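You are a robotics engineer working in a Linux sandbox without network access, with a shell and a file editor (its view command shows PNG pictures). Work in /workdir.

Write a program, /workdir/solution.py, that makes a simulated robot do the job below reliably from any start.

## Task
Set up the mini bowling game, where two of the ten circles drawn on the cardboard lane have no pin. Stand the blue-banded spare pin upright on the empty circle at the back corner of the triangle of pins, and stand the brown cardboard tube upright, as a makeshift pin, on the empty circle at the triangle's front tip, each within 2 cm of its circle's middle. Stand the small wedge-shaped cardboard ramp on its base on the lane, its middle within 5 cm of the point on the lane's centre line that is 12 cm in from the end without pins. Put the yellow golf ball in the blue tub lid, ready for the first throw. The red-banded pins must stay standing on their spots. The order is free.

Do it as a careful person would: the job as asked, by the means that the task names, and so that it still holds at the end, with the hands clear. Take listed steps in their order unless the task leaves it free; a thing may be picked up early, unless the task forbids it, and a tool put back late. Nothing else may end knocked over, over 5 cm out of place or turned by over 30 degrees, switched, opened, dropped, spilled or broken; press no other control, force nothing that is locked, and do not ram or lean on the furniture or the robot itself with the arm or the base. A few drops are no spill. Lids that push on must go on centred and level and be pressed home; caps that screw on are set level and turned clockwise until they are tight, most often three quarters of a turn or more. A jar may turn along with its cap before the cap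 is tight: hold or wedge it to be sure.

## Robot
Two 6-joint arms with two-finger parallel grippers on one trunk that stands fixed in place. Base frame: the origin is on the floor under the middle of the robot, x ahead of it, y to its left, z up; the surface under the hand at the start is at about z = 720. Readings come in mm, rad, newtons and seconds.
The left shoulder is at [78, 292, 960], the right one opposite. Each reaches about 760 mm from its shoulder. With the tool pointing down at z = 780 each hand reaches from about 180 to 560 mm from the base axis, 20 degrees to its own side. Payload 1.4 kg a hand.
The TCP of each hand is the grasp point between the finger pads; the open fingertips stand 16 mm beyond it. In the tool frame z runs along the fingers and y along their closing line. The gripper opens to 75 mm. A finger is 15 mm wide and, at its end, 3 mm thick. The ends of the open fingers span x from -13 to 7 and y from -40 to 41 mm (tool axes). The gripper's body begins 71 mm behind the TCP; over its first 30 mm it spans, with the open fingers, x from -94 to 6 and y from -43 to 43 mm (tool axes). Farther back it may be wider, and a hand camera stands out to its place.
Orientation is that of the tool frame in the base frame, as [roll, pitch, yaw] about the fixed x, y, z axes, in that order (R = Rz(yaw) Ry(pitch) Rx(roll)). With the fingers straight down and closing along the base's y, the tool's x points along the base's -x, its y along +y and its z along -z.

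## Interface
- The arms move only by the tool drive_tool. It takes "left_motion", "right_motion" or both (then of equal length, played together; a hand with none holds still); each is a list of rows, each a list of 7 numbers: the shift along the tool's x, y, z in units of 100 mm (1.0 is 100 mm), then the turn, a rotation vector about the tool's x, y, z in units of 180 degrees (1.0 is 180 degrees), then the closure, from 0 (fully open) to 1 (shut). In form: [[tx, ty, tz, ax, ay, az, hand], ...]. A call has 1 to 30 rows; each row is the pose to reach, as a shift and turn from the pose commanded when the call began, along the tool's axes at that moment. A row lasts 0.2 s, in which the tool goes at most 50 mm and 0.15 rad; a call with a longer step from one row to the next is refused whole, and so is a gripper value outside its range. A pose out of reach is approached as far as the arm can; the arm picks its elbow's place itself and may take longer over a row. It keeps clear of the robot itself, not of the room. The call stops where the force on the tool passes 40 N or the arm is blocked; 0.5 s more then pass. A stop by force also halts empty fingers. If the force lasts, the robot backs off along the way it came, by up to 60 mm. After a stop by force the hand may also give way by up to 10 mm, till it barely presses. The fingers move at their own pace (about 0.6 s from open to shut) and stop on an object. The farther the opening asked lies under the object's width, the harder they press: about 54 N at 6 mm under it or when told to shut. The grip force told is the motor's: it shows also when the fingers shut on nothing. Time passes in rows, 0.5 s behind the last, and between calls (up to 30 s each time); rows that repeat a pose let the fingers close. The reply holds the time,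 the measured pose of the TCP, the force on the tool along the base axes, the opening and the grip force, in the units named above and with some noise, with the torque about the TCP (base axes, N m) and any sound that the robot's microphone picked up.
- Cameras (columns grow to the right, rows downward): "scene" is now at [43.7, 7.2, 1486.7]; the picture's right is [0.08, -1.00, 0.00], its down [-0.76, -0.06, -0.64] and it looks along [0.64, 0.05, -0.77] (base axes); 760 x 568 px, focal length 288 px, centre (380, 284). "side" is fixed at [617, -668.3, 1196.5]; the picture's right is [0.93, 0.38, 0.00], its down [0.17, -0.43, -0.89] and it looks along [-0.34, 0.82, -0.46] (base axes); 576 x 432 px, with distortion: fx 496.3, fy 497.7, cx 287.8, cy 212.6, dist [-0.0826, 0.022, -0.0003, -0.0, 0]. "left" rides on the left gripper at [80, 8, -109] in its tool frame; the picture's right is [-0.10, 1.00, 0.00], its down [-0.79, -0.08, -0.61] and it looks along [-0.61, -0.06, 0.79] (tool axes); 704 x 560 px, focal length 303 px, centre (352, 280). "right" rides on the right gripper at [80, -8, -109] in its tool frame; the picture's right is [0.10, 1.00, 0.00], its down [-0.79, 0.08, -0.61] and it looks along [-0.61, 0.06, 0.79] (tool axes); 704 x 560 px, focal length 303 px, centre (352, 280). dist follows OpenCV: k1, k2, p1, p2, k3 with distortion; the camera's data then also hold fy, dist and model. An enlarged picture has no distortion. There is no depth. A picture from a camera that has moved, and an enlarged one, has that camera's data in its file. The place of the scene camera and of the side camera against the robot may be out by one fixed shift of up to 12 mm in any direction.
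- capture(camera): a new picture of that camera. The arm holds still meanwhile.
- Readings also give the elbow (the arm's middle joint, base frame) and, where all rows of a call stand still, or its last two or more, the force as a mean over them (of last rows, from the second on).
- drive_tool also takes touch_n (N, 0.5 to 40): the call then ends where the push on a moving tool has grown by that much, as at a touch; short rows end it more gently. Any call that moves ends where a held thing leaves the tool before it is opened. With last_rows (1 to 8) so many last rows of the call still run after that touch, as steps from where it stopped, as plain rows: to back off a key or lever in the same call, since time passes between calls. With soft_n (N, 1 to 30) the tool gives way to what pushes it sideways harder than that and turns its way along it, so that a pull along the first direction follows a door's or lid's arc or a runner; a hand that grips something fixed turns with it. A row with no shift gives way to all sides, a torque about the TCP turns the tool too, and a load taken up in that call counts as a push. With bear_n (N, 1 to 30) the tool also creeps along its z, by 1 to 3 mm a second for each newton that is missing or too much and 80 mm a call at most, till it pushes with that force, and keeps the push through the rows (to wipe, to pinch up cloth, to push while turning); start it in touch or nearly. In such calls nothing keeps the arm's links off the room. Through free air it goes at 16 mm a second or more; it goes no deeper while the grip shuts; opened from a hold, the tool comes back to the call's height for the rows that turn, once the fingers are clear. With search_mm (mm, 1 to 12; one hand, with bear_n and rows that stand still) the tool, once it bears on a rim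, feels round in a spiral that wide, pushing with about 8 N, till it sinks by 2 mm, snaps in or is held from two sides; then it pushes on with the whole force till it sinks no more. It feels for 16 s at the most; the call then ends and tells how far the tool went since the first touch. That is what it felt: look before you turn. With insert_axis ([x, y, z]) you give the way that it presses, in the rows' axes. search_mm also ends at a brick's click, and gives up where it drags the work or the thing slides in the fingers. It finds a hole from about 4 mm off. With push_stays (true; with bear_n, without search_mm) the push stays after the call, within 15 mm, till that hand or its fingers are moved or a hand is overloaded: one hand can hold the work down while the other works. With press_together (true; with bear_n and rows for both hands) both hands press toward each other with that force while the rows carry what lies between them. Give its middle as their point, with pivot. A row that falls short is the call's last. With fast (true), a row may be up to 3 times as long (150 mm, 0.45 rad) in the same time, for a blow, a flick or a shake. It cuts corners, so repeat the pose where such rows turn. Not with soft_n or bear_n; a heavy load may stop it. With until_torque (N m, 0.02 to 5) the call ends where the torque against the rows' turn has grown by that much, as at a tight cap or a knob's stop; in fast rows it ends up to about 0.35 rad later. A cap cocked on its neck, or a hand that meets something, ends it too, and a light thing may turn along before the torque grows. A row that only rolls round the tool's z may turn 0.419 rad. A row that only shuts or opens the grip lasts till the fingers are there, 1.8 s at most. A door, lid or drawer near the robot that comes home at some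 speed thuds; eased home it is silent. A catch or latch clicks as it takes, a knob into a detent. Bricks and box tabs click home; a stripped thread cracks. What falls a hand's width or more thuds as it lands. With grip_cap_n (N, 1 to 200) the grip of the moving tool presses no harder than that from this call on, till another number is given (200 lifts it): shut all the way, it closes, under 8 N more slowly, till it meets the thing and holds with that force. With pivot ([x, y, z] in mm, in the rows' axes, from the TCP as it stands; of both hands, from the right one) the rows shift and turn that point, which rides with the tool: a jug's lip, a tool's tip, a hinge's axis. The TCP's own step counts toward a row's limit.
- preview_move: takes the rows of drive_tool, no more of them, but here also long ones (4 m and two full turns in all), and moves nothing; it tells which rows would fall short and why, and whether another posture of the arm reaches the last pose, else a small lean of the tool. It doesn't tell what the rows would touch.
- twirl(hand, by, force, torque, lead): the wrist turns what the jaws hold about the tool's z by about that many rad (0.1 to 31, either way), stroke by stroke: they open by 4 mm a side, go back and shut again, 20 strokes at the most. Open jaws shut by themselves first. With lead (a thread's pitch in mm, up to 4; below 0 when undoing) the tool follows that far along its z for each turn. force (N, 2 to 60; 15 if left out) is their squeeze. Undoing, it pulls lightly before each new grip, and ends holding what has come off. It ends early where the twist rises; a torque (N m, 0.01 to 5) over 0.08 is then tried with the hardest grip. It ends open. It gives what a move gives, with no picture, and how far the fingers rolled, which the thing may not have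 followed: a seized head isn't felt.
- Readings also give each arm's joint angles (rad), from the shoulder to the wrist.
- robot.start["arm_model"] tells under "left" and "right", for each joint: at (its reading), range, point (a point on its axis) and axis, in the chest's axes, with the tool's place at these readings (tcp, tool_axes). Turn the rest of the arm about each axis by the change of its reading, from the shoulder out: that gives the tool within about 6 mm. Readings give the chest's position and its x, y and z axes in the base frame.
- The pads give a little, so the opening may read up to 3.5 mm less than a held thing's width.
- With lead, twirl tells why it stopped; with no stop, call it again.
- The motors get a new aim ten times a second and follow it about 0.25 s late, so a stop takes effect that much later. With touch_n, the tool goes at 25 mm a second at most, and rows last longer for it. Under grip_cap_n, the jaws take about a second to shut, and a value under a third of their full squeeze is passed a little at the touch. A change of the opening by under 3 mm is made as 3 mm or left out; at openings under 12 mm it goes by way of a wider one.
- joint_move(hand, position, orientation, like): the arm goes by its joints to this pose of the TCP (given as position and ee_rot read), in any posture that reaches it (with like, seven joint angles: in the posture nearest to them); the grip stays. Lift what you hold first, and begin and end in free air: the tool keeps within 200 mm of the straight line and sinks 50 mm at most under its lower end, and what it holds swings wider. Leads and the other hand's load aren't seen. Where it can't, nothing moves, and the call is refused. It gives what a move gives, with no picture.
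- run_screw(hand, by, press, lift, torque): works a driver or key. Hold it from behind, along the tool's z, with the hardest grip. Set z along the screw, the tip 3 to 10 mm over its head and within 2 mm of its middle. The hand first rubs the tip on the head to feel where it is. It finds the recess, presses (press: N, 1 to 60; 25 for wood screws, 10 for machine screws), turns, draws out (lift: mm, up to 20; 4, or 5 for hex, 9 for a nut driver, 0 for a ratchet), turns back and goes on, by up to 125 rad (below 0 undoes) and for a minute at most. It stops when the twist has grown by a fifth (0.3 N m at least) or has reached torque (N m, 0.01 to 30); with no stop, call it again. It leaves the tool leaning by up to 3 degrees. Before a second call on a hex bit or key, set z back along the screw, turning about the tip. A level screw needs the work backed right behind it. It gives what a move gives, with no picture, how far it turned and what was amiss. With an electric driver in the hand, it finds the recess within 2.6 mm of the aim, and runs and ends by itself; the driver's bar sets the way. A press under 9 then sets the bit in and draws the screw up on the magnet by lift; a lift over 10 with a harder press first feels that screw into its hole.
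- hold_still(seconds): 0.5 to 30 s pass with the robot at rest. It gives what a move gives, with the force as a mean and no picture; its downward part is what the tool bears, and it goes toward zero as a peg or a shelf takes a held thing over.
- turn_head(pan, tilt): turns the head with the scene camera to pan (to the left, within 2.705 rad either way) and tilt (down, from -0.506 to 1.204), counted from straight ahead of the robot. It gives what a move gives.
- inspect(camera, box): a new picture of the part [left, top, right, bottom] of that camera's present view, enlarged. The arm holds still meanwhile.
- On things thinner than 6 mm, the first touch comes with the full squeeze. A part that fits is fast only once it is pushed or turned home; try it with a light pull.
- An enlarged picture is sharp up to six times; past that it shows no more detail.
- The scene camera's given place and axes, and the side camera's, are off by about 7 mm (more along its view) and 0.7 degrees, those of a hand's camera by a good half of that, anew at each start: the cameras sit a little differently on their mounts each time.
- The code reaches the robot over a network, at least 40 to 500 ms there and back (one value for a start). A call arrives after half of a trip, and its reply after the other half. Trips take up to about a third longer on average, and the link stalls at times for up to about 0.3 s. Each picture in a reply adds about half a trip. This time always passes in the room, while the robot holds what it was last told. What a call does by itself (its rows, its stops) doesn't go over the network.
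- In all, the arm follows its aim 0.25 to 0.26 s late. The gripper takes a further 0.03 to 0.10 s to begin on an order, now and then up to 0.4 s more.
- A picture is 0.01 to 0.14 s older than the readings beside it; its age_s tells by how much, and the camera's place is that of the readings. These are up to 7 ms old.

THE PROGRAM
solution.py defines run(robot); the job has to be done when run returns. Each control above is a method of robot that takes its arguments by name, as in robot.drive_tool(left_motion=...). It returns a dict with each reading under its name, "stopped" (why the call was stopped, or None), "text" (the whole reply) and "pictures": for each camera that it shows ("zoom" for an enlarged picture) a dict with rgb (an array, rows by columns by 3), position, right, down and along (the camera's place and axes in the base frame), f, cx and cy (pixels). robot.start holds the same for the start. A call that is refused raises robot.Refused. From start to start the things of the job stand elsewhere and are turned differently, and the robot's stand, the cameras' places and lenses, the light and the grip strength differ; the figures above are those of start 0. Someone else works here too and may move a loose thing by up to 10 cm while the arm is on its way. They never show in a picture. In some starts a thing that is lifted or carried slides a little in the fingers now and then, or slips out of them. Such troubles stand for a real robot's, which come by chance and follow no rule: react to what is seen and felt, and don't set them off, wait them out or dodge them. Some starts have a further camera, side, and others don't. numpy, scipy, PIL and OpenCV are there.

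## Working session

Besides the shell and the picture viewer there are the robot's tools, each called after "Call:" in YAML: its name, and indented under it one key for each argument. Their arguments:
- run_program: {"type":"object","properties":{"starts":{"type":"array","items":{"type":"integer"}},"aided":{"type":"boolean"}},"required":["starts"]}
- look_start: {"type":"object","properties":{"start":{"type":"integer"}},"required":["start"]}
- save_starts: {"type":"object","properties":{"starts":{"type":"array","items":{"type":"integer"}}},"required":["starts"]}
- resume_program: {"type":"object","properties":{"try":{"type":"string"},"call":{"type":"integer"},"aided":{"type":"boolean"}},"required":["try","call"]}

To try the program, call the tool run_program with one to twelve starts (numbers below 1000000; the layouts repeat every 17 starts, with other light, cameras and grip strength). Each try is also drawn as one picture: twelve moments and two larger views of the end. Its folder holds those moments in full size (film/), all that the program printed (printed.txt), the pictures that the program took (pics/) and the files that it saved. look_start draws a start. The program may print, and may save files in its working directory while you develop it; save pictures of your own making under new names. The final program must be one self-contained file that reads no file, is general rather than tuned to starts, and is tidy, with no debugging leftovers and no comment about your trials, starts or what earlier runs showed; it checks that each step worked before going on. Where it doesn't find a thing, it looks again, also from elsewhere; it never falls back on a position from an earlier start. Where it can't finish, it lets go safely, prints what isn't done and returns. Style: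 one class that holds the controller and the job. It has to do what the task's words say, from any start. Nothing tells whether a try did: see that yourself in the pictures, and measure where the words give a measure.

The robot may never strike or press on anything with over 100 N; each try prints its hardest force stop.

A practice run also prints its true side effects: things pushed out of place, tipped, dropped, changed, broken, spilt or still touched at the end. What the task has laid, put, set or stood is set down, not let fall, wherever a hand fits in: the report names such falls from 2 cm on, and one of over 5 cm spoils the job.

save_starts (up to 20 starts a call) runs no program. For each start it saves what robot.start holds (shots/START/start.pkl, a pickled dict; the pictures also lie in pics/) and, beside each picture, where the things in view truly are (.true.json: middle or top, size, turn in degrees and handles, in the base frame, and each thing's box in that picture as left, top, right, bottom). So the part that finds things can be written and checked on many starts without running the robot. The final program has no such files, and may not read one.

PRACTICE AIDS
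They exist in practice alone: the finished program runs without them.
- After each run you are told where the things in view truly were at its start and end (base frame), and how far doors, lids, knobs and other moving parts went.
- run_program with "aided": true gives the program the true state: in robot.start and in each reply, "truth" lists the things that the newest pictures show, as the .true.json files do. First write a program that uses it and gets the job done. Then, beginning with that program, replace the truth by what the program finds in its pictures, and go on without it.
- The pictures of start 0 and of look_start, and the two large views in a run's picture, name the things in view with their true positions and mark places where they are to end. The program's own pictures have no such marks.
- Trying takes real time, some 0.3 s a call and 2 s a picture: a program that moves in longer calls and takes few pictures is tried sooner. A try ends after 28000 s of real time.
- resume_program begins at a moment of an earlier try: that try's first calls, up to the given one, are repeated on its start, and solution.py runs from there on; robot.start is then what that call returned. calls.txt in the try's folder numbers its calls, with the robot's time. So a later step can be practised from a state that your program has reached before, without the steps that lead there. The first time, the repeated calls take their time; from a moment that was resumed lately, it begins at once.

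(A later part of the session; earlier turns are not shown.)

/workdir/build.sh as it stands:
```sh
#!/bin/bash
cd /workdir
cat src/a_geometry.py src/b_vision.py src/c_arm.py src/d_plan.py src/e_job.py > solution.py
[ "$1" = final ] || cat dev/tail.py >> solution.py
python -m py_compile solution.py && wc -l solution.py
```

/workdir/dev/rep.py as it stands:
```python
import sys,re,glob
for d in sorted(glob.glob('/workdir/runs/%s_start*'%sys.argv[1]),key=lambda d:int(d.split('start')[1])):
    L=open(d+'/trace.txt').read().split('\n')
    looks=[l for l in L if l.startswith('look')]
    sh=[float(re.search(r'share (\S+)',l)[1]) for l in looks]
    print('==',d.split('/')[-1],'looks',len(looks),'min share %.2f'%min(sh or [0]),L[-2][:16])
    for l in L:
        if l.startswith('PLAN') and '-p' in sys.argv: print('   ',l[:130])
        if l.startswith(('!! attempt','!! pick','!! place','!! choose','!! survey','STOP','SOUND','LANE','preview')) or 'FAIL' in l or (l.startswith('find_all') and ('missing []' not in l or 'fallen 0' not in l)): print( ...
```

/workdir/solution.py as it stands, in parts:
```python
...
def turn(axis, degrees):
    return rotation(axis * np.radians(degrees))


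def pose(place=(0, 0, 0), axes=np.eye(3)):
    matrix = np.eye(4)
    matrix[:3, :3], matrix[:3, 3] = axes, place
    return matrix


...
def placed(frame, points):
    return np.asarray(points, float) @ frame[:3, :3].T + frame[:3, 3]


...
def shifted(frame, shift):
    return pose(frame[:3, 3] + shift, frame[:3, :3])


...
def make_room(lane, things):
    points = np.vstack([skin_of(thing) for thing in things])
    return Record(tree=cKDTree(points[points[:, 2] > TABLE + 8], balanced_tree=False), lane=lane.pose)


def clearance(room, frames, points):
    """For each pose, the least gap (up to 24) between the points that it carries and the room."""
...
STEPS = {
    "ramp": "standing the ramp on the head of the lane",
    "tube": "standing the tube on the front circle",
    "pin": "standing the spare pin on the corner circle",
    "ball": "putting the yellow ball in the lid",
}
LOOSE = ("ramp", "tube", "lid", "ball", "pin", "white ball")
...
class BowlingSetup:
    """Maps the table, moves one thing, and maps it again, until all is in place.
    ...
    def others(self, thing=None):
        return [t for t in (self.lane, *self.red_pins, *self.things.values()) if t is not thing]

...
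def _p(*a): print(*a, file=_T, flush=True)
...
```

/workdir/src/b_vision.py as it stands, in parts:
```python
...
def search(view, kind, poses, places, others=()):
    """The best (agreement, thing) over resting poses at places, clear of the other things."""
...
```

Call:
run_program:
  starts: [34,36,39,47,49,50,52,60,101,215,333,4444]

```text
start 34: the program ran to its end; ended at 398 s after 184 calls; force stops 0; side effects: none; picture: runs/013_start34/film.png
truly, at the start (base frame, mm): blue-banded spare pin middle [392.0, 268.0, 762.0], turned 108.0 degrees; left corner spot top [545.0, 297.0, 723.0], turned 90.0 degrees; cardboard tube middle [400.0, 176.0, 770.0], turned 13.0 degrees; front pin spot top [613.0, 180.0, 723.0], turned 90.0 degrees; small trial ramp middle [430.0, -80.0, 770.0], turned 90.0 degrees; head of the lane top [613.0, -13.0, 723.0], turned 90.0 degrees; golf ball middle [293.0, 181.0, 741.0], turned 108.0 degrees; blue tub lid top [325.0, -93.0, 724.0], turned 1.0 degrees; tub lid middle [325.0, -93.0, 729.0], turned 1.0 degrees; golf ball middle [320.0, -250.0, 741.0], turned 90.0 degrees; tapered cardboard offcut middle [591.0, -164.0, 722.0], turned 170.0 degrees; bowling pin middle [568.0, 258.0, 766.0], turned -70.0 degrees; bowling pin middle [590.0, 297.0, 766.0], turned 50.0 degrees; bowling pin middle [590.0, 219.0, 766.0], turned 170.0 degrees; bowling pin middle [613.0, 258.0, 766.0], turned -110.0 degrees; bowling lane middle [613.0, 120.0, 772.0], turned 90.0 degrees
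truly, at the end (base frame, mm): blue-banded spare pin middle [548.0, 299.0, 766.0], turned 97.0 degrees; left corner spot top [545.0, 297.0, 723.0], turned 90.0 degrees; cardboard tube middle [614.0, 172.0, 773.0], turned 23.0 degrees; front pin spot top [613.0, 180.0, 723.0], turned 90.0 degrees; small trial ramp middle [614.0, -2.0, 774.0], turned 70.0 degrees; head of the lane top [613.0, -13.0, 723.0], turned 90.0 degrees; golf ball middle [322.0, -93.0, 745.0], turned 138.0 degrees; blue tub lid top [325.0, -93.0, 724.0], turned 1.0 degrees; golf ball middle [320.0, -250.0, 741.0], turned 90.0 degrees; tub lid middle [325.0, -93.0, 729.0], turned 1.0 degrees
The bowling game is set up.

start 36: the program ran to its end; ended at 415 s after 178 calls; force stops 0; side effects: none; picture: runs/013_start36/film.png
truly, at the start (base frame, mm): blue-banded spare pin middle [345.0, 248.0, 762.0], turned -106.0 degrees; cardboard tube middle [354.0, 154.0, 770.0], turned 109.0 degrees; front pin spot top [563.0, 180.0, 723.0], turned 90.0 degrees; small trial ramp middle [395.0, -109.0, 770.0], turned -98.0 degrees; head of the lane top [563.0, -13.0, 723.0], turned 90.0 degrees; golf ball middle [377.0, 67.0, 741.0], turned 140.0 degrees; blue tub lid top [225.0, -84.0, 724.0], turned 88.0 degrees; tub lid middle [225.0, -84.0, 729.0], turned 88.0 degrees; golf ball middle [270.0, -250.0, 741.0], turned 90.0 degrees; bowling pin middle [518.0, 258.0, 766.0], turned -70.0 degrees; bowling pin middle [540.0, 219.0, 766.0], turned 170.0 degrees; bowling pin middle [540.0, 297.0, 766.0], turned 50.0 degrees; tapered cardboard offcut middle [541.0, -164.0, 722.0], turned 170.0 degrees; bowling pin middle [563.0, 258.0, 766.0], turned -110.0 degrees; bowling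 pin middle [585.0, 219.0, 766.0], turned 130.0 degrees; bowling pin middle [585.0, 297.0, 766.0], turned 10.0 degrees
truly, at the end (base frame, mm): blue-banded spare pin middle [498.0, 300.0, 766.0], turned -116.0 degrees; left corner spot top [495.0, 297.0, 723.0], turned 90.0 degrees; cardboard tube middle [565.0, 171.0, 773.0], turned 60.0 degrees; front pin spot top [563.0, 180.0, 723.0], turned 90.0 degrees; small trial ramp middle [564.0, -5.0, 774.0], turned -70.0 degrees; head of the lane top [563.0, -13.0, 723.0], turned 90.0 degrees; golf ball middle [225.0, -83.0, 745.0], turned 60.0 degrees; blue tub lid top [225.0, -84.0, 724.0], turned 88.0 degrees; golf ball middle [270.0, -250.0, 741.0], turned 90.0 degrees; tub lid middle [225.0, -84.0, 729.0], turned 88.0 degrees; bowling pin middle [518.0, 258.0, 766.0], turned -70.0 degrees; bowling pin middle [540.0, 297.0, 766.0], turned 50.0 degrees; bowling pin middle [540.0, 219.0, 766.0], turned 170.0 degrees
The bowling game is set up.

start 39: the program ran to its end; ended at 403 s after 189 calls; force stops 0; side effects: none; picture: runs/013_start39/film.png
truly, at the start (base frame, mm): blue-banded spare pin middle [361.0, 267.0, 762.0], turned 65.0 degrees; left corner spot top [496.0, 297.0, 723.0], turned 90.0 degrees; cardboard tube middle [343.0, 185.0, 770.0], turned -25.0 degrees; front pin spot top [563.0, 180.0, 723.0], turned 90.0 degrees; small trial ramp middle [399.0, 15.0, 770.0], turned 82.0 degrees; head of the lane top [563.0, -13.0, 723.0], turned 90.0 degrees; golf ball middle [213.0, 89.0, 741.0], turned -174.0 degrees; blue tub lid top [243.0, -144.0, 724.0], turned -87.0 degrees; tub lid middle [243.0, -144.0, 729.0], turned -87.0 degrees; bowling pin middle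 [518.0, 258.0, 766.0], turned -70.0 degrees; golf ball middle [270.0, -250.0, 741.0], turned 90.0 degrees; bowling pin middle [540.0, 219.0, 766.0], turned 170.0 degrees; bowling pin middle [541.0, 297.0, 766.0], turned 50.0 degrees; bowling pin middle [563.0, 258.0, 766.0], turned -110.0 degrees; bowling pin middle [586.0, 219.0, 766.0], turned 130.0 degrees; bowling pin middle [586.0, 297.0, 766.0], turned 10.0 degrees
truly, at the end (base frame, mm): blue-banded spare pin middle [495.0, 300.0, 766.0], turned 43.0 degrees; left corner spot top [496.0, 297.0, 723.0], turned 90.0 degrees; cardboard tube middle [565.0, 172.0, 773.0], turned -66.0 degrees; front pin spot top [563.0, 180.0, 723.0], turned 90.0 degrees; small trial ramp middle [566.0, -4.0, 774.0], turned 80.0 degrees; head of the lane top [563.0, -13.0, 723.0], turned 90.0 degrees; golf ball middle [242.0, -142.0, 745.0], turned -154.0 degrees; blue tub lid top [242.0, -141.0, 724.0], turned -86.0 degrees; golf ball middle [270.0, -250.0, 741.0], turned 90.0 degrees; tub lid middle [242.0, -141.0, 729.0], turned -86.0 degrees; bowling pin middle [518.0, 258.0, 766.0], turned -70.0 degrees; bowling pin middle [541.0, 297.0, 766.0], turned 50.0 degrees
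The bowling game is set up.

start 47: the program ran to its end; ended at 376 s after 171 calls; force stops 0; side effects: none; picture: runs/013_start47/film.png
truly, at the start (base frame, mm): blue-banded spare pin middle [429.0, 324.0, 762.0], turned 146.0 degrees; left corner spot top [595.0, 347.0, 723.0], turned 90.0 degrees; cardboard tube middle [448.0, 246.0, 770.0], turned 48.0 degrees; front pin spot top [663.0, 230.0, 723.0], turned 90.0 degrees; small trial ramp middle [506.0, -103.0, 770.0], turned -94.0 degrees; head of the lane top [663.0, 37.0, 723.0], turned 90.0 degrees; golf ball middle [316.0, 192.0, 741.0], turned 87.0 degrees; blue tub lid top [344.0, -26.0, 724.0], turned 103.0 degrees; tub lid middle [344.0, -26.0, 729.0], turned 103.0 degrees; golf ball middle [370.0, -200.0, 741.0], turned 90.0 degrees; bowling pin middle [618.0, 308.0, 766.0], turned -70.0 degrees; bowling pin middle [640.0, 269.0, 766.0], turned 170.0 degrees; bowling pin middle [640.0, 347.0, 766.0], turned 50.0 degrees; bowling pin middle [663.0, 308.0, 766.0], turned -110.0 degrees; bowling lane middle [663.0, 170.0, 772.0], turned 90.0 degrees; bowling pin middle [685.0, 269.0, 766.0], turned 130.0 degrees
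truly, at the end (base frame, mm): blue-banded spare pin middle [597.0, 353.0, 766.0], turned 147.0 degrees; cardboard tube middle [665.0, 223.0, 773.0], turned 39.0 degrees; front pin spot top [663.0, 230.0, 723.0], turned 90.0 degrees; small trial ramp middle [662.0, 52.0, 774.0], turned -59.0 degrees; head of the lane top [663.0, 37.0, 723.0], turned 90.0 degrees; golf ball middle [341.0, -23.0, 745.0], turned 87.0 degrees; blue tub lid top [344.0, -26.0, 724.0], turned 103.0 degrees; golf ball middle [370.0, -200.0, 741.0], turned 90.0 degrees; tub lid middle [344.0, -26.0, 729.0], turned 103.0 degrees
The bowling game is set up.

start 49: the program ran to its end; ended at 384 s after 174 calls; force stops 0; side effects: none; picture: runs/013_start49/film.png
truly, at the start (base frame, mm): blue-banded spare pin middle [335.0, 274.0, 762.0], turned 107.0 degrees; left corner spot top [495.0, 297.0, 723.0], turned 90.0 degrees; cardboard tube middle [316.0, 151.0, 770.0], turned 134.0 degrees; front pin spot top [563.0, 180.0, 723.0], turned 90.0 degrees; small trial ramp middle [404.0, -173.0, 770.0], turned 91.0 degrees; head of the lane top [563.0, -13.0, 723.0], turned 90.0 degrees; golf ball middle [231.0, 134.0, 741.0], turned 167.0 degrees; blue tub lid top [247.0, -132.0, 724.0], turned -114.0 degrees; tub lid middle [247.0, -132.0, 729.0], turned -114.0 degrees; bowling pin middle [518.0, 258.0, 766.0], turned -70.0 degrees; bowling pin middle [540.0, 219.0, 766.0], turned 170.0 degrees; golf ball middle [270.0, -250.0, 741.0], turned 90.0 degrees; bowling pin middle [540.0, 297.0, 766.0], turned 50.0 degrees; bowling pin middle [563.0, 258.0, 766.0], turned -110.0 degrees; bowling pin middle [585.0, 219.0, 766.0], turned 130.0 degrees; bowling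 lane middle [563.0, 120.0, 772.0], turned 90.0 degrees
truly, at the end (base frame, mm): blue-banded spare pin middle [497.0, 302.0, 766.0], turned 96.0 degrees; left corner spot top [495.0, 297.0, 723.0], turned 90.0 degrees; cardboard tube middle [564.0, 173.0, 773.0], turned 103.0 degrees; front pin spot top [563.0, 180.0, 723.0], turned 90.0 degrees; small trial ramp middle [566.0, -4.0, 774.0], turned 70.0 degrees; head of the lane top [563.0, -13.0, 723.0], turned 90.0 degrees; golf ball middle [247.0, -131.0, 745.0], turned -123.0 degrees; blue tub lid top [247.0, -132.0, 724.0], turned -114.0 degrees; golf ball middle [270.0, -250.0, 741.0], turned 90.0 degrees; tub lid middle [247.0, -132.0, 729.0], turned -114.0 degrees; bowling pin middle [518.0, 258.0, 766.0], turned -70.0 degrees; bowling pin middle [540.0, 297.0, 766.0], turned 50.0 degrees
The bowling game is set up.

start 50: the program ran to its end; ended at 352 s after 174 calls; force stops 0; side effects: none; picture: runs/013_start50/film.png
truly, at the start (base frame, mm): blue-banded spare pin middle [410.0, 306.0, 762.0], turned -41.0 degrees; left corner spot top [595.0, 347.0, 723.0], turned 90.0 degrees; cardboard tube middle [398.0, 200.0, 770.0], turned -80.0 degrees; front pin spot top [663.0, 230.0, 723.0], turned 90.0 degrees; small trial ramp middle [496.0, 53.0, 770.0], turned 82.0 degrees; head of the lane top [663.0, 37.0, 723.0], turned 90.0 degrees; golf ball middle [409.0, 60.0, 741.0], turned -79.0 degrees; blue tub lid top [341.0, -100.0, 724.0], turned 178.0 degrees; tub lid middle [341.0, -100.0, 729.0], turned 178.0 degrees; bowling pin middle [618.0, 308.0, 766.0], turned -70.0 degrees; golf ball middle [370.0, -200.0, 741.0], turned 90.0 degrees; bowling pin middle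 [640.0, 269.0, 766.0], turned 170.0 degrees; bowling pin middle [640.0, 347.0, 766.0], turned 50.0 degrees; bowling pin middle [663.0, 308.0, 766.0], turned -110.0 degrees; bowling pin middle [685.0, 269.0, 766.0], turned 130.0 degrees; bowling pin middle [685.0, 347.0, 766.0], turned 10.0 degrees
truly, at the end (base frame, mm): blue-banded spare pin middle [598.0, 352.0, 766.0], turned -40.0 degrees; left corner spot top [595.0, 347.0, 723.0], turned 90.0 degrees; cardboard tube middle [663.0, 221.0, 773.0], turned -91.0 degrees; front pin spot top [663.0, 230.0, 723.0], turned 90.0 degrees; small trial ramp middle [666.0, 46.0, 774.0], turned 49.0 degrees; head of the lane top [663.0, 37.0, 723.0], turned 90.0 degrees; golf ball middle [337.0, -100.0, 745.0], turned -38.0 degrees; blue tub lid top [341.0, -100.0, 724.0], turned 178.0 degrees; golf ball middle [370.0, -200.0, 741.0], turned 90.0 degrees; tub lid middle [341.0, -100.0, 729.0], turned 178.0 degrees
The bowling game is set up.

start 52: the program ran to its end; ended at 363 s after 178 calls; force stops 0; side effects: none; picture: runs/013_start52/film.png
truly, at the start (base frame, mm): blue-banded spare pin middle [367.0, 243.0, 762.0], turned 81.0 degrees; cardboard tube middle [364.0, 159.0, 770.0], turned 15.0 degrees; front pin spot top [613.0, 180.0, 723.0], turned 90.0 degrees; small trial ramp middle [447.0, -70.0, 770.0], turned -86.0 degrees; head of the lane top [613.0, -13.0, 723.0], turned 90.0 degrees; golf ball middle [355.0, 42.0, 741.0], turned 90.0 degrees; blue tub lid top [338.0, -148.0, 724.0], turned -4.0 degrees; bowling pin middle [568.0, 258.0, 766.0], turned -70.0 degrees; tub lid middle [338.0, -148.0, 729.0], turned -4.0 degrees; bowling pin middle [590.0, 219.0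, 766.0], turned 170.0 degrees; bowling pin middle [590.0, 297.0, 766.0], turned 50.0 degrees; golf ball middle [320.0, -250.0, 741.0], turned 90.0 degrees; bowling pin middle [613.0, 258.0, 766.0], turned -110.0 degrees; bowling lane middle [613.0, 120.0, 772.0], turned 90.0 degrees; bowling pin middle [635.0, 219.0, 766.0], turned 130.0 degrees; bowling pin middle [635.0, 297.0, 766.0], turned 10.0 degrees
truly, at the end (base frame, mm): blue-banded spare pin middle [545.0, 300.0, 766.0], turned 82.0 degrees; cardboard tube middle [617.0, 168.0, 773.0], turned -26.0 degrees; front pin spot top [613.0, 180.0, 723.0], turned 90.0 degrees; small trial ramp middle [615.0, -5.0, 774.0], turned -70.0 degrees; head of the lane top [613.0, -13.0, 723.0], turned 90.0 degrees; golf ball middle [337.0, -148.0, 745.0], turned 89.0 degrees; blue tub lid top [338.0, -148.0, 724.0], turned -4.0 degrees; golf ball middle [320.0, -250.0, 741.0], turned 90.0 degrees; tub lid middle [338.0, -148.0, 729.0], turned -4.0 degrees
The bowling game is set up.

start 60: the program ran to its end; ended at 421 s after 176 calls; force stops 0; side effects: none; picture: runs/013_start60/film.png
truly, at the start (base frame, mm): blue-banded spare pin middle [311.0, 319.0, 762.0], turned 23.0 degrees; cardboard tube middle [317.0, 209.0, 770.0], turned -40.0 degrees; front pin spot top [563.0, 230.0, 723.0], turned 90.0 degrees; small trial ramp middle [380.0, -91.0, 770.0], turned 108.0 degrees; head of the lane top [563.0, 37.0, 723.0], turned 90.0 degrees; golf ball middle [230.0, 141.0, 741.0], turned -66.0 degrees; blue tub lid top [233.0, -57.0, 724.0], turned 1.0 degrees; tub lid middle [233.0, -57.0, 729.0], turned 1.0 degrees; golf ball middle [270.0, -200.0, 741.0], turned 90.0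 degrees; bowling pin middle [518.0, 308.0, 766.0], turned -70.0 degrees; bowling pin middle [540.0, 269.0, 766.0], turned 170.0 degrees; tapered cardboard offcut middle [541.0, -114.0, 722.0], turned 170.0 degrees; bowling pin middle [540.0, 347.0, 766.0], turned 50.0 degrees; bowling pin middle [563.0, 308.0, 766.0], turned -110.0 degrees; bowling pin middle [585.0, 269.0, 766.0], turned 130.0 degrees; bowling lane middle [563.0, 170.0, 772.0], turned 90.0 degrees
truly, at the end (base frame, mm): blue-banded spare pin middle [495.0, 354.0, 766.0], turned 22.0 degrees; cardboard tube middle [562.0, 221.0, 773.0], turned -61.0 degrees; front pin spot top [563.0, 230.0, 723.0], turned 90.0 degrees; small trial ramp middle [564.0, 41.0, 774.0], turned 79.0 degrees; head of the lane top [563.0, 37.0, 723.0], turned 90.0 degrees; golf ball middle [234.0, -57.0, 745.0], turned -56.0 degrees; blue tub lid top [233.0, -57.0, 724.0], turned 1.0 degrees; golf ball middle [270.0, -200.0, 741.0], turned 90.0 degrees; tub lid middle [233.0, -57.0, 729.0], turned 1.0 degrees; bowling pin middle [518.0, 308.0, 766.0], turned -70.0 degrees; bowling pin middle [540.0, 347.0, 766.0], turned 50.0 degrees; bowling pin middle [540.0, 269.0, 766.0], turned 170.0 degrees; bowling pin middle [563.0, 308.0, 766.0], turned -110.0 degrees
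The bowling game is set up.

start 101: the program ran to its end; ended at 356 s after 178 calls; force stops 0; side effects: none; picture: runs/013_start101/film.png
truly, at the start (base frame, mm): blue-banded spare pin middle [410.0, 306.0, 762.0], turned -41.0 degrees; left corner spot top [595.0, 347.0, 723.0], turned 90.0 degrees; cardboard tube middle [398.0, 200.0, 770.0], turned -80.0 degrees; front pin spot top [663.0, 230.0, 723.0], turned 90.0 degrees; small trial ramp middle [496.0, 53.0, 770.0], turned 82.0 degrees; head of the lane top [663.0, 37.0, 723.0], turned 90.0 degrees; golf ball middle [409.0, 60.0, 741.0], turned -79.0 degrees; blue tub lid top [341.0, -100.0, 724.0], turned 178.0 degrees; tub lid middle [341.0, -100.0, 729.0], turned 178.0 degrees; golf ball middle [370.0, -200.0, 741.0], turned 90.0 degrees; bowling pin middle [618.0, 308.0, 766.0], turned -70.0 degrees; bowling pin middle [640.0, 269.0, 766.0], turned 170.0 degrees; bowling pin middle [640.0, 347.0, 766.0], turned 50.0 degrees; bowling pin middle [663.0, 308.0, 766.0], turned -110.0 degrees; tapered cardboard offcut middle [641.0, -114.0, 722.0], turned 170.0 degrees; bowling pin middle [685.0, 269.0, 766.0], turned 130.0 degrees
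truly, at the end (base frame, mm): blue-banded spare pin middle [594.0, 355.0, 766.0], turned -40.0 degrees; left corner spot top [596.0, 347.0, 723.0], turned 90.0 degrees; cardboard tube middle [664.0, 222.0, 773.0], turned -82.0 degrees; front pin spot top [663.0, 230.0, 723.0], turned 90.0 degrees; small trial ramp middle [666.0, 45.0, 774.0], turned 49.0 degrees; head of the lane top [663.0, 37.0, 723.0], turned 90.0 degrees; golf ball middle [342.0, -102.0, 745.0], turned -139.0 degrees; blue tub lid top [341.0, -100.0, 724.0], turned 178.0 degrees; golf ball middle [370.0, -200.0, 741.0], turned 90.0 degrees; tub lid middle [341.0, -100.0, 729.0], turned 178.0 degrees
The bowling game is set up.

start 215: the program ran to its end; ended at 406 s after 182 calls; force stops 0; side effects: none; picture: runs/013_start215/film.png
truly, at the start (base frame, mm): blue-banded spare pin middle [374.0, 327.0, 762.0], turned 171.0 degrees; left corner spot top [546.0, 347.0, 723.0], turned 90.0 degrees; cardboard tube middle [393.0, 224.0, 770.0], turned 19.0 degrees; front pin spot top [613.0, 230.0, 723.0], turned 90.0 degrees; small trial ramp middle [429.0, -58.0, 770.0], turned 93.0 degrees; head of the lane top [613.0, 37.0, 723.0], turned 90.0 degrees; golf ball middle [329.0, 109.0, 741.0], turned 166.0 degrees; blue tub lid top [299.0, -17.0, 724.0], turned 152.0 degrees; tub lid middle [299.0, -17.0, 729.0], turned 152.0 degrees; golf ball middle [320.0, -200.0, 741.0], turned 90.0 degrees; bowling pin middle [568.0, 308.0, 766.0], turned -70.0 degrees; bowling pin middle [590.0, 269.0, 766.0], turned 170.0 degrees; tapered cardboard offcut middle [591.0, -115.0, 722.0], turned 170.0 degrees; bowling pin middle [591.0, 347.0, 766.0], turned 50.0 degrees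; bowling pin middle [613.0, 308.0, 766.0], turned -110.0 degrees; bowling lane middle [613.0, 170.0, 772.0], turned 90.0 degrees
truly, at the end (base frame, mm): blue-banded spare pin middle [551.0, 352.0, 766.0], turned 170.0 degrees; left corner spot top [546.0, 347.0, 723.0], turned 90.0 degrees; cardboard tube middle [614.0, 222.0, 773.0], turned 19.0 degrees; front pin spot top [613.0, 230.0, 723.0], turned 90.0 degrees; small trial ramp middle [613.0, 46.0, 774.0], turned 70.0 degrees; head of the lane top [613.0, 37.0, 723.0], turned 90.0 degrees; golf ball middle [299.0, -17.0, 745.0], turned 147.0 degrees; blue tub lid top [299.0, -17.0, 724.0], turned 152.0 degrees; golf ball middle [320.0, -200.0, 741.0], turned 90.0 degrees; tub lid middle [299.0, -17.0, 729.0], turned 152.0 degrees; bowling pin middle [568.0, 308.0, 766.0], turned -70.0 degrees
The bowling game is set up.

start 333: the program ran to its end; ended at 383 s after 171 calls; force stops 0; side effects: none; picture: runs/013_start333/film.png
truly, at the start (base frame, mm): blue-banded spare pin middle [441.0, 325.0, 762.0], turned -116.0 degrees; cardboard tube middle [423.0, 222.0, 770.0], turned 169.0 degrees; front pin spot top [663.0, 230.0, 723.0], turned 90.0 degrees; small trial ramp middle [480.0, -30.0, 770.0], turned 90.0 degrees; head of the lane top [663.0, 37.0, 723.0], turned 90.0 degrees; golf ball middle [318.0, 133.0, 741.0], turned 49.0 degrees; blue tub lid top [361.0, -4.0, 724.0], turned 179.0 degrees; tub lid middle [361.0, -4.0, 729.0], turned 179.0 degrees; bowling pin middle [618.0, 308.0, 766.0], turned -70.0 degrees; golf ball middle [370.0, -200.0, 741.0], turned 90.0 degrees; bowling pin middle [640.0, 269.0, 766.0], turned 170.0 degrees; bowling pin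 middle [640.0, 347.0, 766.0], turned 50.0 degrees; bowling pin middle [663.0, 308.0, 766.0], turned -110.0 degrees; bowling lane middle [663.0, 170.0, 772.0], turned 90.0 degrees; bowling pin middle [685.0, 269.0, 766.0], turned 130.0 degrees; bowling pin middle [685.0, 347.0, 766.0], turned 10.0 degrees
truly, at the end (base frame, mm): blue-banded spare pin middle [598.0, 353.0, 766.0], turned -117.0 degrees; cardboard tube middle [665.0, 222.0, 773.0], turned 169.0 degrees; front pin spot top [663.0, 230.0, 723.0], turned 90.0 degrees; small trial ramp middle [667.0, 49.0, 774.0], turned 50.0 degrees; head of the lane top [663.0, 37.0, 723.0], turned 90.0 degrees; golf ball middle [360.0, -2.0, 745.0], turned 48.0 degrees; blue tub lid top [361.0, -4.0, 724.0], turned 179.0 degrees; golf ball middle [370.0, -200.0, 741.0], turned 90.0 degrees
The bowling game is set up.

start 4444: the program ran to its end; ended at 389 s after 178 calls; force stops 0; side effects: none; picture: runs/013_start4444/film.png
truly, at the start (base frame, mm): blue-banded spare pin middle [364.0, 266.0, 762.0], turned 130.0 degrees; cardboard tube middle [374.0, 191.0, 770.0], turned 140.0 degrees; front pin spot top [613.0, 180.0, 723.0], turned 90.0 degrees; small trial ramp middle [430.0, -80.0, 770.0], turned 90.0 degrees; head of the lane top [613.0, -13.0, 723.0], turned 90.0 degrees; golf ball middle [255.0, 185.0, 741.0], turned 139.0 degrees; blue tub lid top [312.0, -113.0, 724.0], turned -72.0 degrees; tub lid middle [312.0, -113.0, 729.0], turned -72.0 degrees; golf ball middle [320.0, -250.0, 741.0], turned 90.0 degrees; bowling pin middle [568.0, 258.0, 766.0], turned -70.0 degrees; bowling pin middle [590.0, 219.0, 766.0], turned 170.0 degrees; bowling pin middle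 [590.0, 297.0, 766.0], turned 50.0 degrees; bowling pin middle [613.0, 258.0, 766.0], turned -110.0 degrees; bowling pin middle [635.0, 219.0, 766.0], turned 130.0 degrees; bowling lane middle [613.0, 120.0, 772.0], turned 90.0 degrees; bowling pin middle [635.0, 297.0, 766.0], turned 10.0 degrees
truly, at the end (base frame, mm): blue-banded spare pin middle [547.0, 300.0, 766.0], turned 133.0 degrees; cardboard tube middle [614.0, 172.0, 773.0], turned 160.0 degrees; front pin spot top [613.0, 180.0, 723.0], turned 90.0 degrees; small trial ramp middle [613.0, -2.0, 774.0], turned 61.0 degrees; head of the lane top [613.0, -13.0, 723.0], turned 90.0 degrees; golf ball middle [311.0, -111.0, 745.0], turned 78.0 degrees; blue tub lid top [312.0, -113.0, 724.0], turned -72.0 degrees; golf ball middle [320.0, -250.0, 741.0], turned 90.0 degrees; tub lid middle [312.0, -113.0, 729.0], turned -72.0 degrees
The bowling game is set up.
```

```bash
cd /workdir; python dev/rep.py 013 | cut -c1-110; grep -H dgrip runs/013*/trace.txt | python -c "
import sys,re,numpy as np
R=[]
for l in sys.stdin:
    m=re.search(r'dgrip \[(.*?)\] \[(.*?)\]',l); a,b=[np.array(x.split(),float) for x in m.groups()]
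    R.append((np.linalg.norm(a)+np.linalg.norm(b),l[5:19],re.search(r'look \d+',l)[0],l[l.index('| held'):].strip()[:90]))
for r in sorted(R,key=lambda r:-r[0])[:6]: print(*r[1:])"; grep -h follow runs/013*/trace.txt | python -c "
import sys,re,numpy as np
R=[]
for l in sys.stdin:
    m=re.search(r'miss \[(.*?)\] \[(.*?)\] F \[(.*?)\]',l); a,b,f=[np.array(x.split(),float) for x in m.groups()]
    R.append((np.linalg.norm(a),np.linalg.norm(f),l.strip()))
print(np.percentile([r[0] for r in R],[50,90,99]))
for r in sorted(R,key=lambda r:-r[0])[:5]+sorted(R,key=lambda r:-r[1])[:5]: print(r[2])"; cat runs/002_start0/printed.txt | head -20; grep -c . runs/00[23]_start0/calls.txt
```

```text
== 013_start34 looks 45 min share 0.76 real time 1115.3
== 013_start36 looks 44 min share 0.82 real time 1217.7
== 013_start39 looks 44 min share 0.75 real time 1157.5
    find_all 1 missing ['ball'] red 0.80 fallen 0 lane [574.9 106.1 720. ] y90 l0 0.90; ramp [
== 013_start47 looks 42 min share 0.77 real time 1058.6
== 013_start49 looks 44 min share 0.77 real time 1095.3
== 013_start50 looks 45 min share 0.82 real time 1111.4
== 013_start52 looks 43 min share 0.83 real time 1083.6
== 013_start60 looks 44 min share 0.79 real time 1118.5
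== 013_start101 looks 46 min share 0.80 real time 1146.6
== 013_start215 looks 45 min share 0.78 real time 1123.8
== 013_start333 looks 44 min share 0.80 real time 1120.2
== 013_start4444 looks 44 min share 0.80 real time 1090.0
013_start101/t look 22 | held [663.7 213.7 799.4] lean 1.3 dgrip [ 2.4 -0.3  5.7] [-0.1  1.6  0.1] 11.7s
013_start36/tr look 18 | held [360.5 150.5 733.1] lean 0.9 dgrip [-1.8  0.1  2.1] [-0.3  1.1  0.2] 5.9s
013_start60/tr look 19 | held [326.6 211.9 734.7] lean 0.6 dgrip [-1.8 -0.1  2.3] [-0.1  0.8  0. ] 5.8s
013_start52/tr look 18 | held [359.8 155.6 732.1] lean 2.0 dgrip [-0.6 -0.1  1.5] [ 0.2  1.8 -0.2] 3.9s
013_start47/tr look 8 | held [653.1  45.6 781.4] lean 1.7 dgrip [ 1.6 -0.  -1.3] [-0.2  0.9  0.2] 6.2s
013_start49/tr look 19 | held [331.9 144.9 734.9] lean 0.4 dgrip [-0.9 -0.2  1.9] [-0.   0.8  0. ] 5.5s
[2.12837967 4.44431637 8.14789715]
follow right 9 [569.2 -61.1 857. ] miss [ -1.6  -2.1 -18.9] [-0.5  1.3 -0.1] F [-0.9 -0.3 -1.6] w 70.2 t 121.5
follow left 8 [586.7 352.5 888. ] miss [ 3.6  0.6 11.9] [ 0.3 -1.7  0. ] F [-4.4 -1.  -0.6] w 31.3 t 287.6
follow right 1 [567.7 -35.2 846. ] miss [ -4.   -2.7 -10.1] [-0.4  1.3 -0.3] F [ 8.   2.2 -0.6] w 56.2 t 102.8
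follow right 9 [586.4 -29.4 867.3] miss [-4.8 -2.4 -8.3] [-0.8  1.3 -0.1] F [-1.7 -0.9 -0.3] w 70.3 t 121.3
follow right 4 [572.2 -60.2 832.8] miss [ 1.8 -0.7  9.5] [ 0.4 -1.  -0.3] F [-2.1 -0.2  0.7] w 56.4 t 101.4
follow right 1 [558.2 -28.3 799.1] miss [ 0.1 -0.8  2.2] [ 0.1  0.1 -0.1] F [-13.4  -6.1   0.1] w 56.1 t 115.9
follow left 14 [616.4 114.6 849.6] miss [-1.9  0.5 -2. ] [0.1 0.5 0.2] F [-13.9   2.8  -1.3] w 56.3 t 90.4
follow left 6 [581.5  60.9 821.3] miss [-2.5  0.4 -4.4] [0.4 0.6 0.1] F [-13.5   4.5  -0.3] w 56.4 t 89.9
follow right 13 [614.9   2.4 861.8] miss [-2.8  2.4  0.9] [0.2 0.2 0.4] F [-13.2  -5.1   0. ] w 56.3 t 81.1
follow left 4 [502.4 -21.6 833.7] miss [-2.4  2.7 -7.8] [0.5 1.2 0.2] F [11.4 -5.1 -0.7] w 75.1 t 62.9
right [ 250. -330.  960.] err [-0.8 -1.  -2.8] [-0.7  0.5 -0.1] None [1.5, 0.6, -0.7] [] 3.1
clock: 3.1
left_position: [278.4, 181.8, 1003.9]
left_ee_rot: [-3.136, -0.004, 3.14]
left_force: [1.3, -0.5, 1.0]
left_torque: [-0.01, 0.0, -0.01]
left_width: 75.1
left_finger_force: 0.0
left_joint angles: [0.419, 0.063, 0.0, 1.667, 1.412, 1.564, 0.419]
left_elbow: [93.0, 284.8, 1223.0]
right_position: [249.2, -331.0, 957.2]
right_ee_rot: [-3.129, -0.009, 3.14]
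right_force: [1.5, 0.6, -0.7]
right_torque: [-0.11, -0.05, -0.03]
right_width: 75.1
right_finger_force: 0.0
right_joint angles: [-0.122, -0.131, 0.0, 2.039, 1.239, 1.585, -0.12]
right_elbow: [46.1, -298.0, 1222.1]
right joints allow a turn about the tool's z of: [2.269, -2.094]
chest position: [-0.1, 0.0, 959.9]
runs/002_start0/calls.txt:46
runs/003_start0/calls.txt:52
```

```bash
cd /workdir && cat > dev/faults.py <<'EOF'

# ======== fault injection, development only
_rng = np.random.default_rng(int(_time.time() * 1000) % 2 ** 31)
_slips = {k: _rng.integers(2, 30) for k in STEPS if _rng.random() < _PSLIP.get(k, 0)}
_moves = {k for k in LOOSE[:5] if _rng.random() < _PMOVE}
_p('FAULTS', _slips, _moves)
_drive = BowlingSetup.drive
def drive(self, arm, rows, **k):
    kind = arm.held and arm.held.kind
    if kind in _slips:
        n = _slips[kind]
        if n < len(rows):
            del _slips[kind]
            if n: _drive(self, arm, rows[:n], **k)
            _p('FAULT slip', kind, arm.held.pose[:3, 3]); print('FAULT slip', kind, arm.held.pose[:3, 3].round())
            c = max(0, 1 - (arm.width + 12) / 75)
            self.robot.drive_tool(**{arm.name + '_motion': [[0] * 6 + [c]] * 3})
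            return _drive(self, arm, np.tile(arm.command, (6, 1)))
        _slips[kind] -= len(rows)
    return _drive(self, arm, rows, **k)
BowlingSetup.drive = drive
_plan = BowlingSetup.choose_plan
def choose_plan(self, kind):
    for k in [kind] + ['lid'] * (kind == 'ball'):
        if k in _moves and k in self.things:
            _moves.discard(k); t = self.things[k]; old = t.pose
            for _ in range(50):
                d = turn(Z, _rng.uniform(0, 360)) @ X * _rng.uniform(15, 100); t.pose = shifted(old, d)
                if t.pose[0, 3] > 230 and clearance(make_room(self.lane, self.others(t)), t.pose[None], t.shape.skin[:, :3])[0] > 15 and placed(inv(self.lane.pose), t.pose[:3, 3])[1] > 130: break
            else: t.pose = old; continue
            _p('FAULT move', k, d); print('FAULT move', k, d.round())
    return _plan(self, kind)
BowlingSetup.choose_plan = choose_plan
EOF
./build.sh; (echo "_PSLIP=dict(ramp=.4,tube=.55,pin=.55,ball=.5); _PMOVE=0.25"; cat dev/faults.py) >> solution.py; python -m py_compile solution.py; sed -i "s/'LANE','preview'/'LANE','FAULT'/" dev/rep.py
```

```text
1590 solution.py
```

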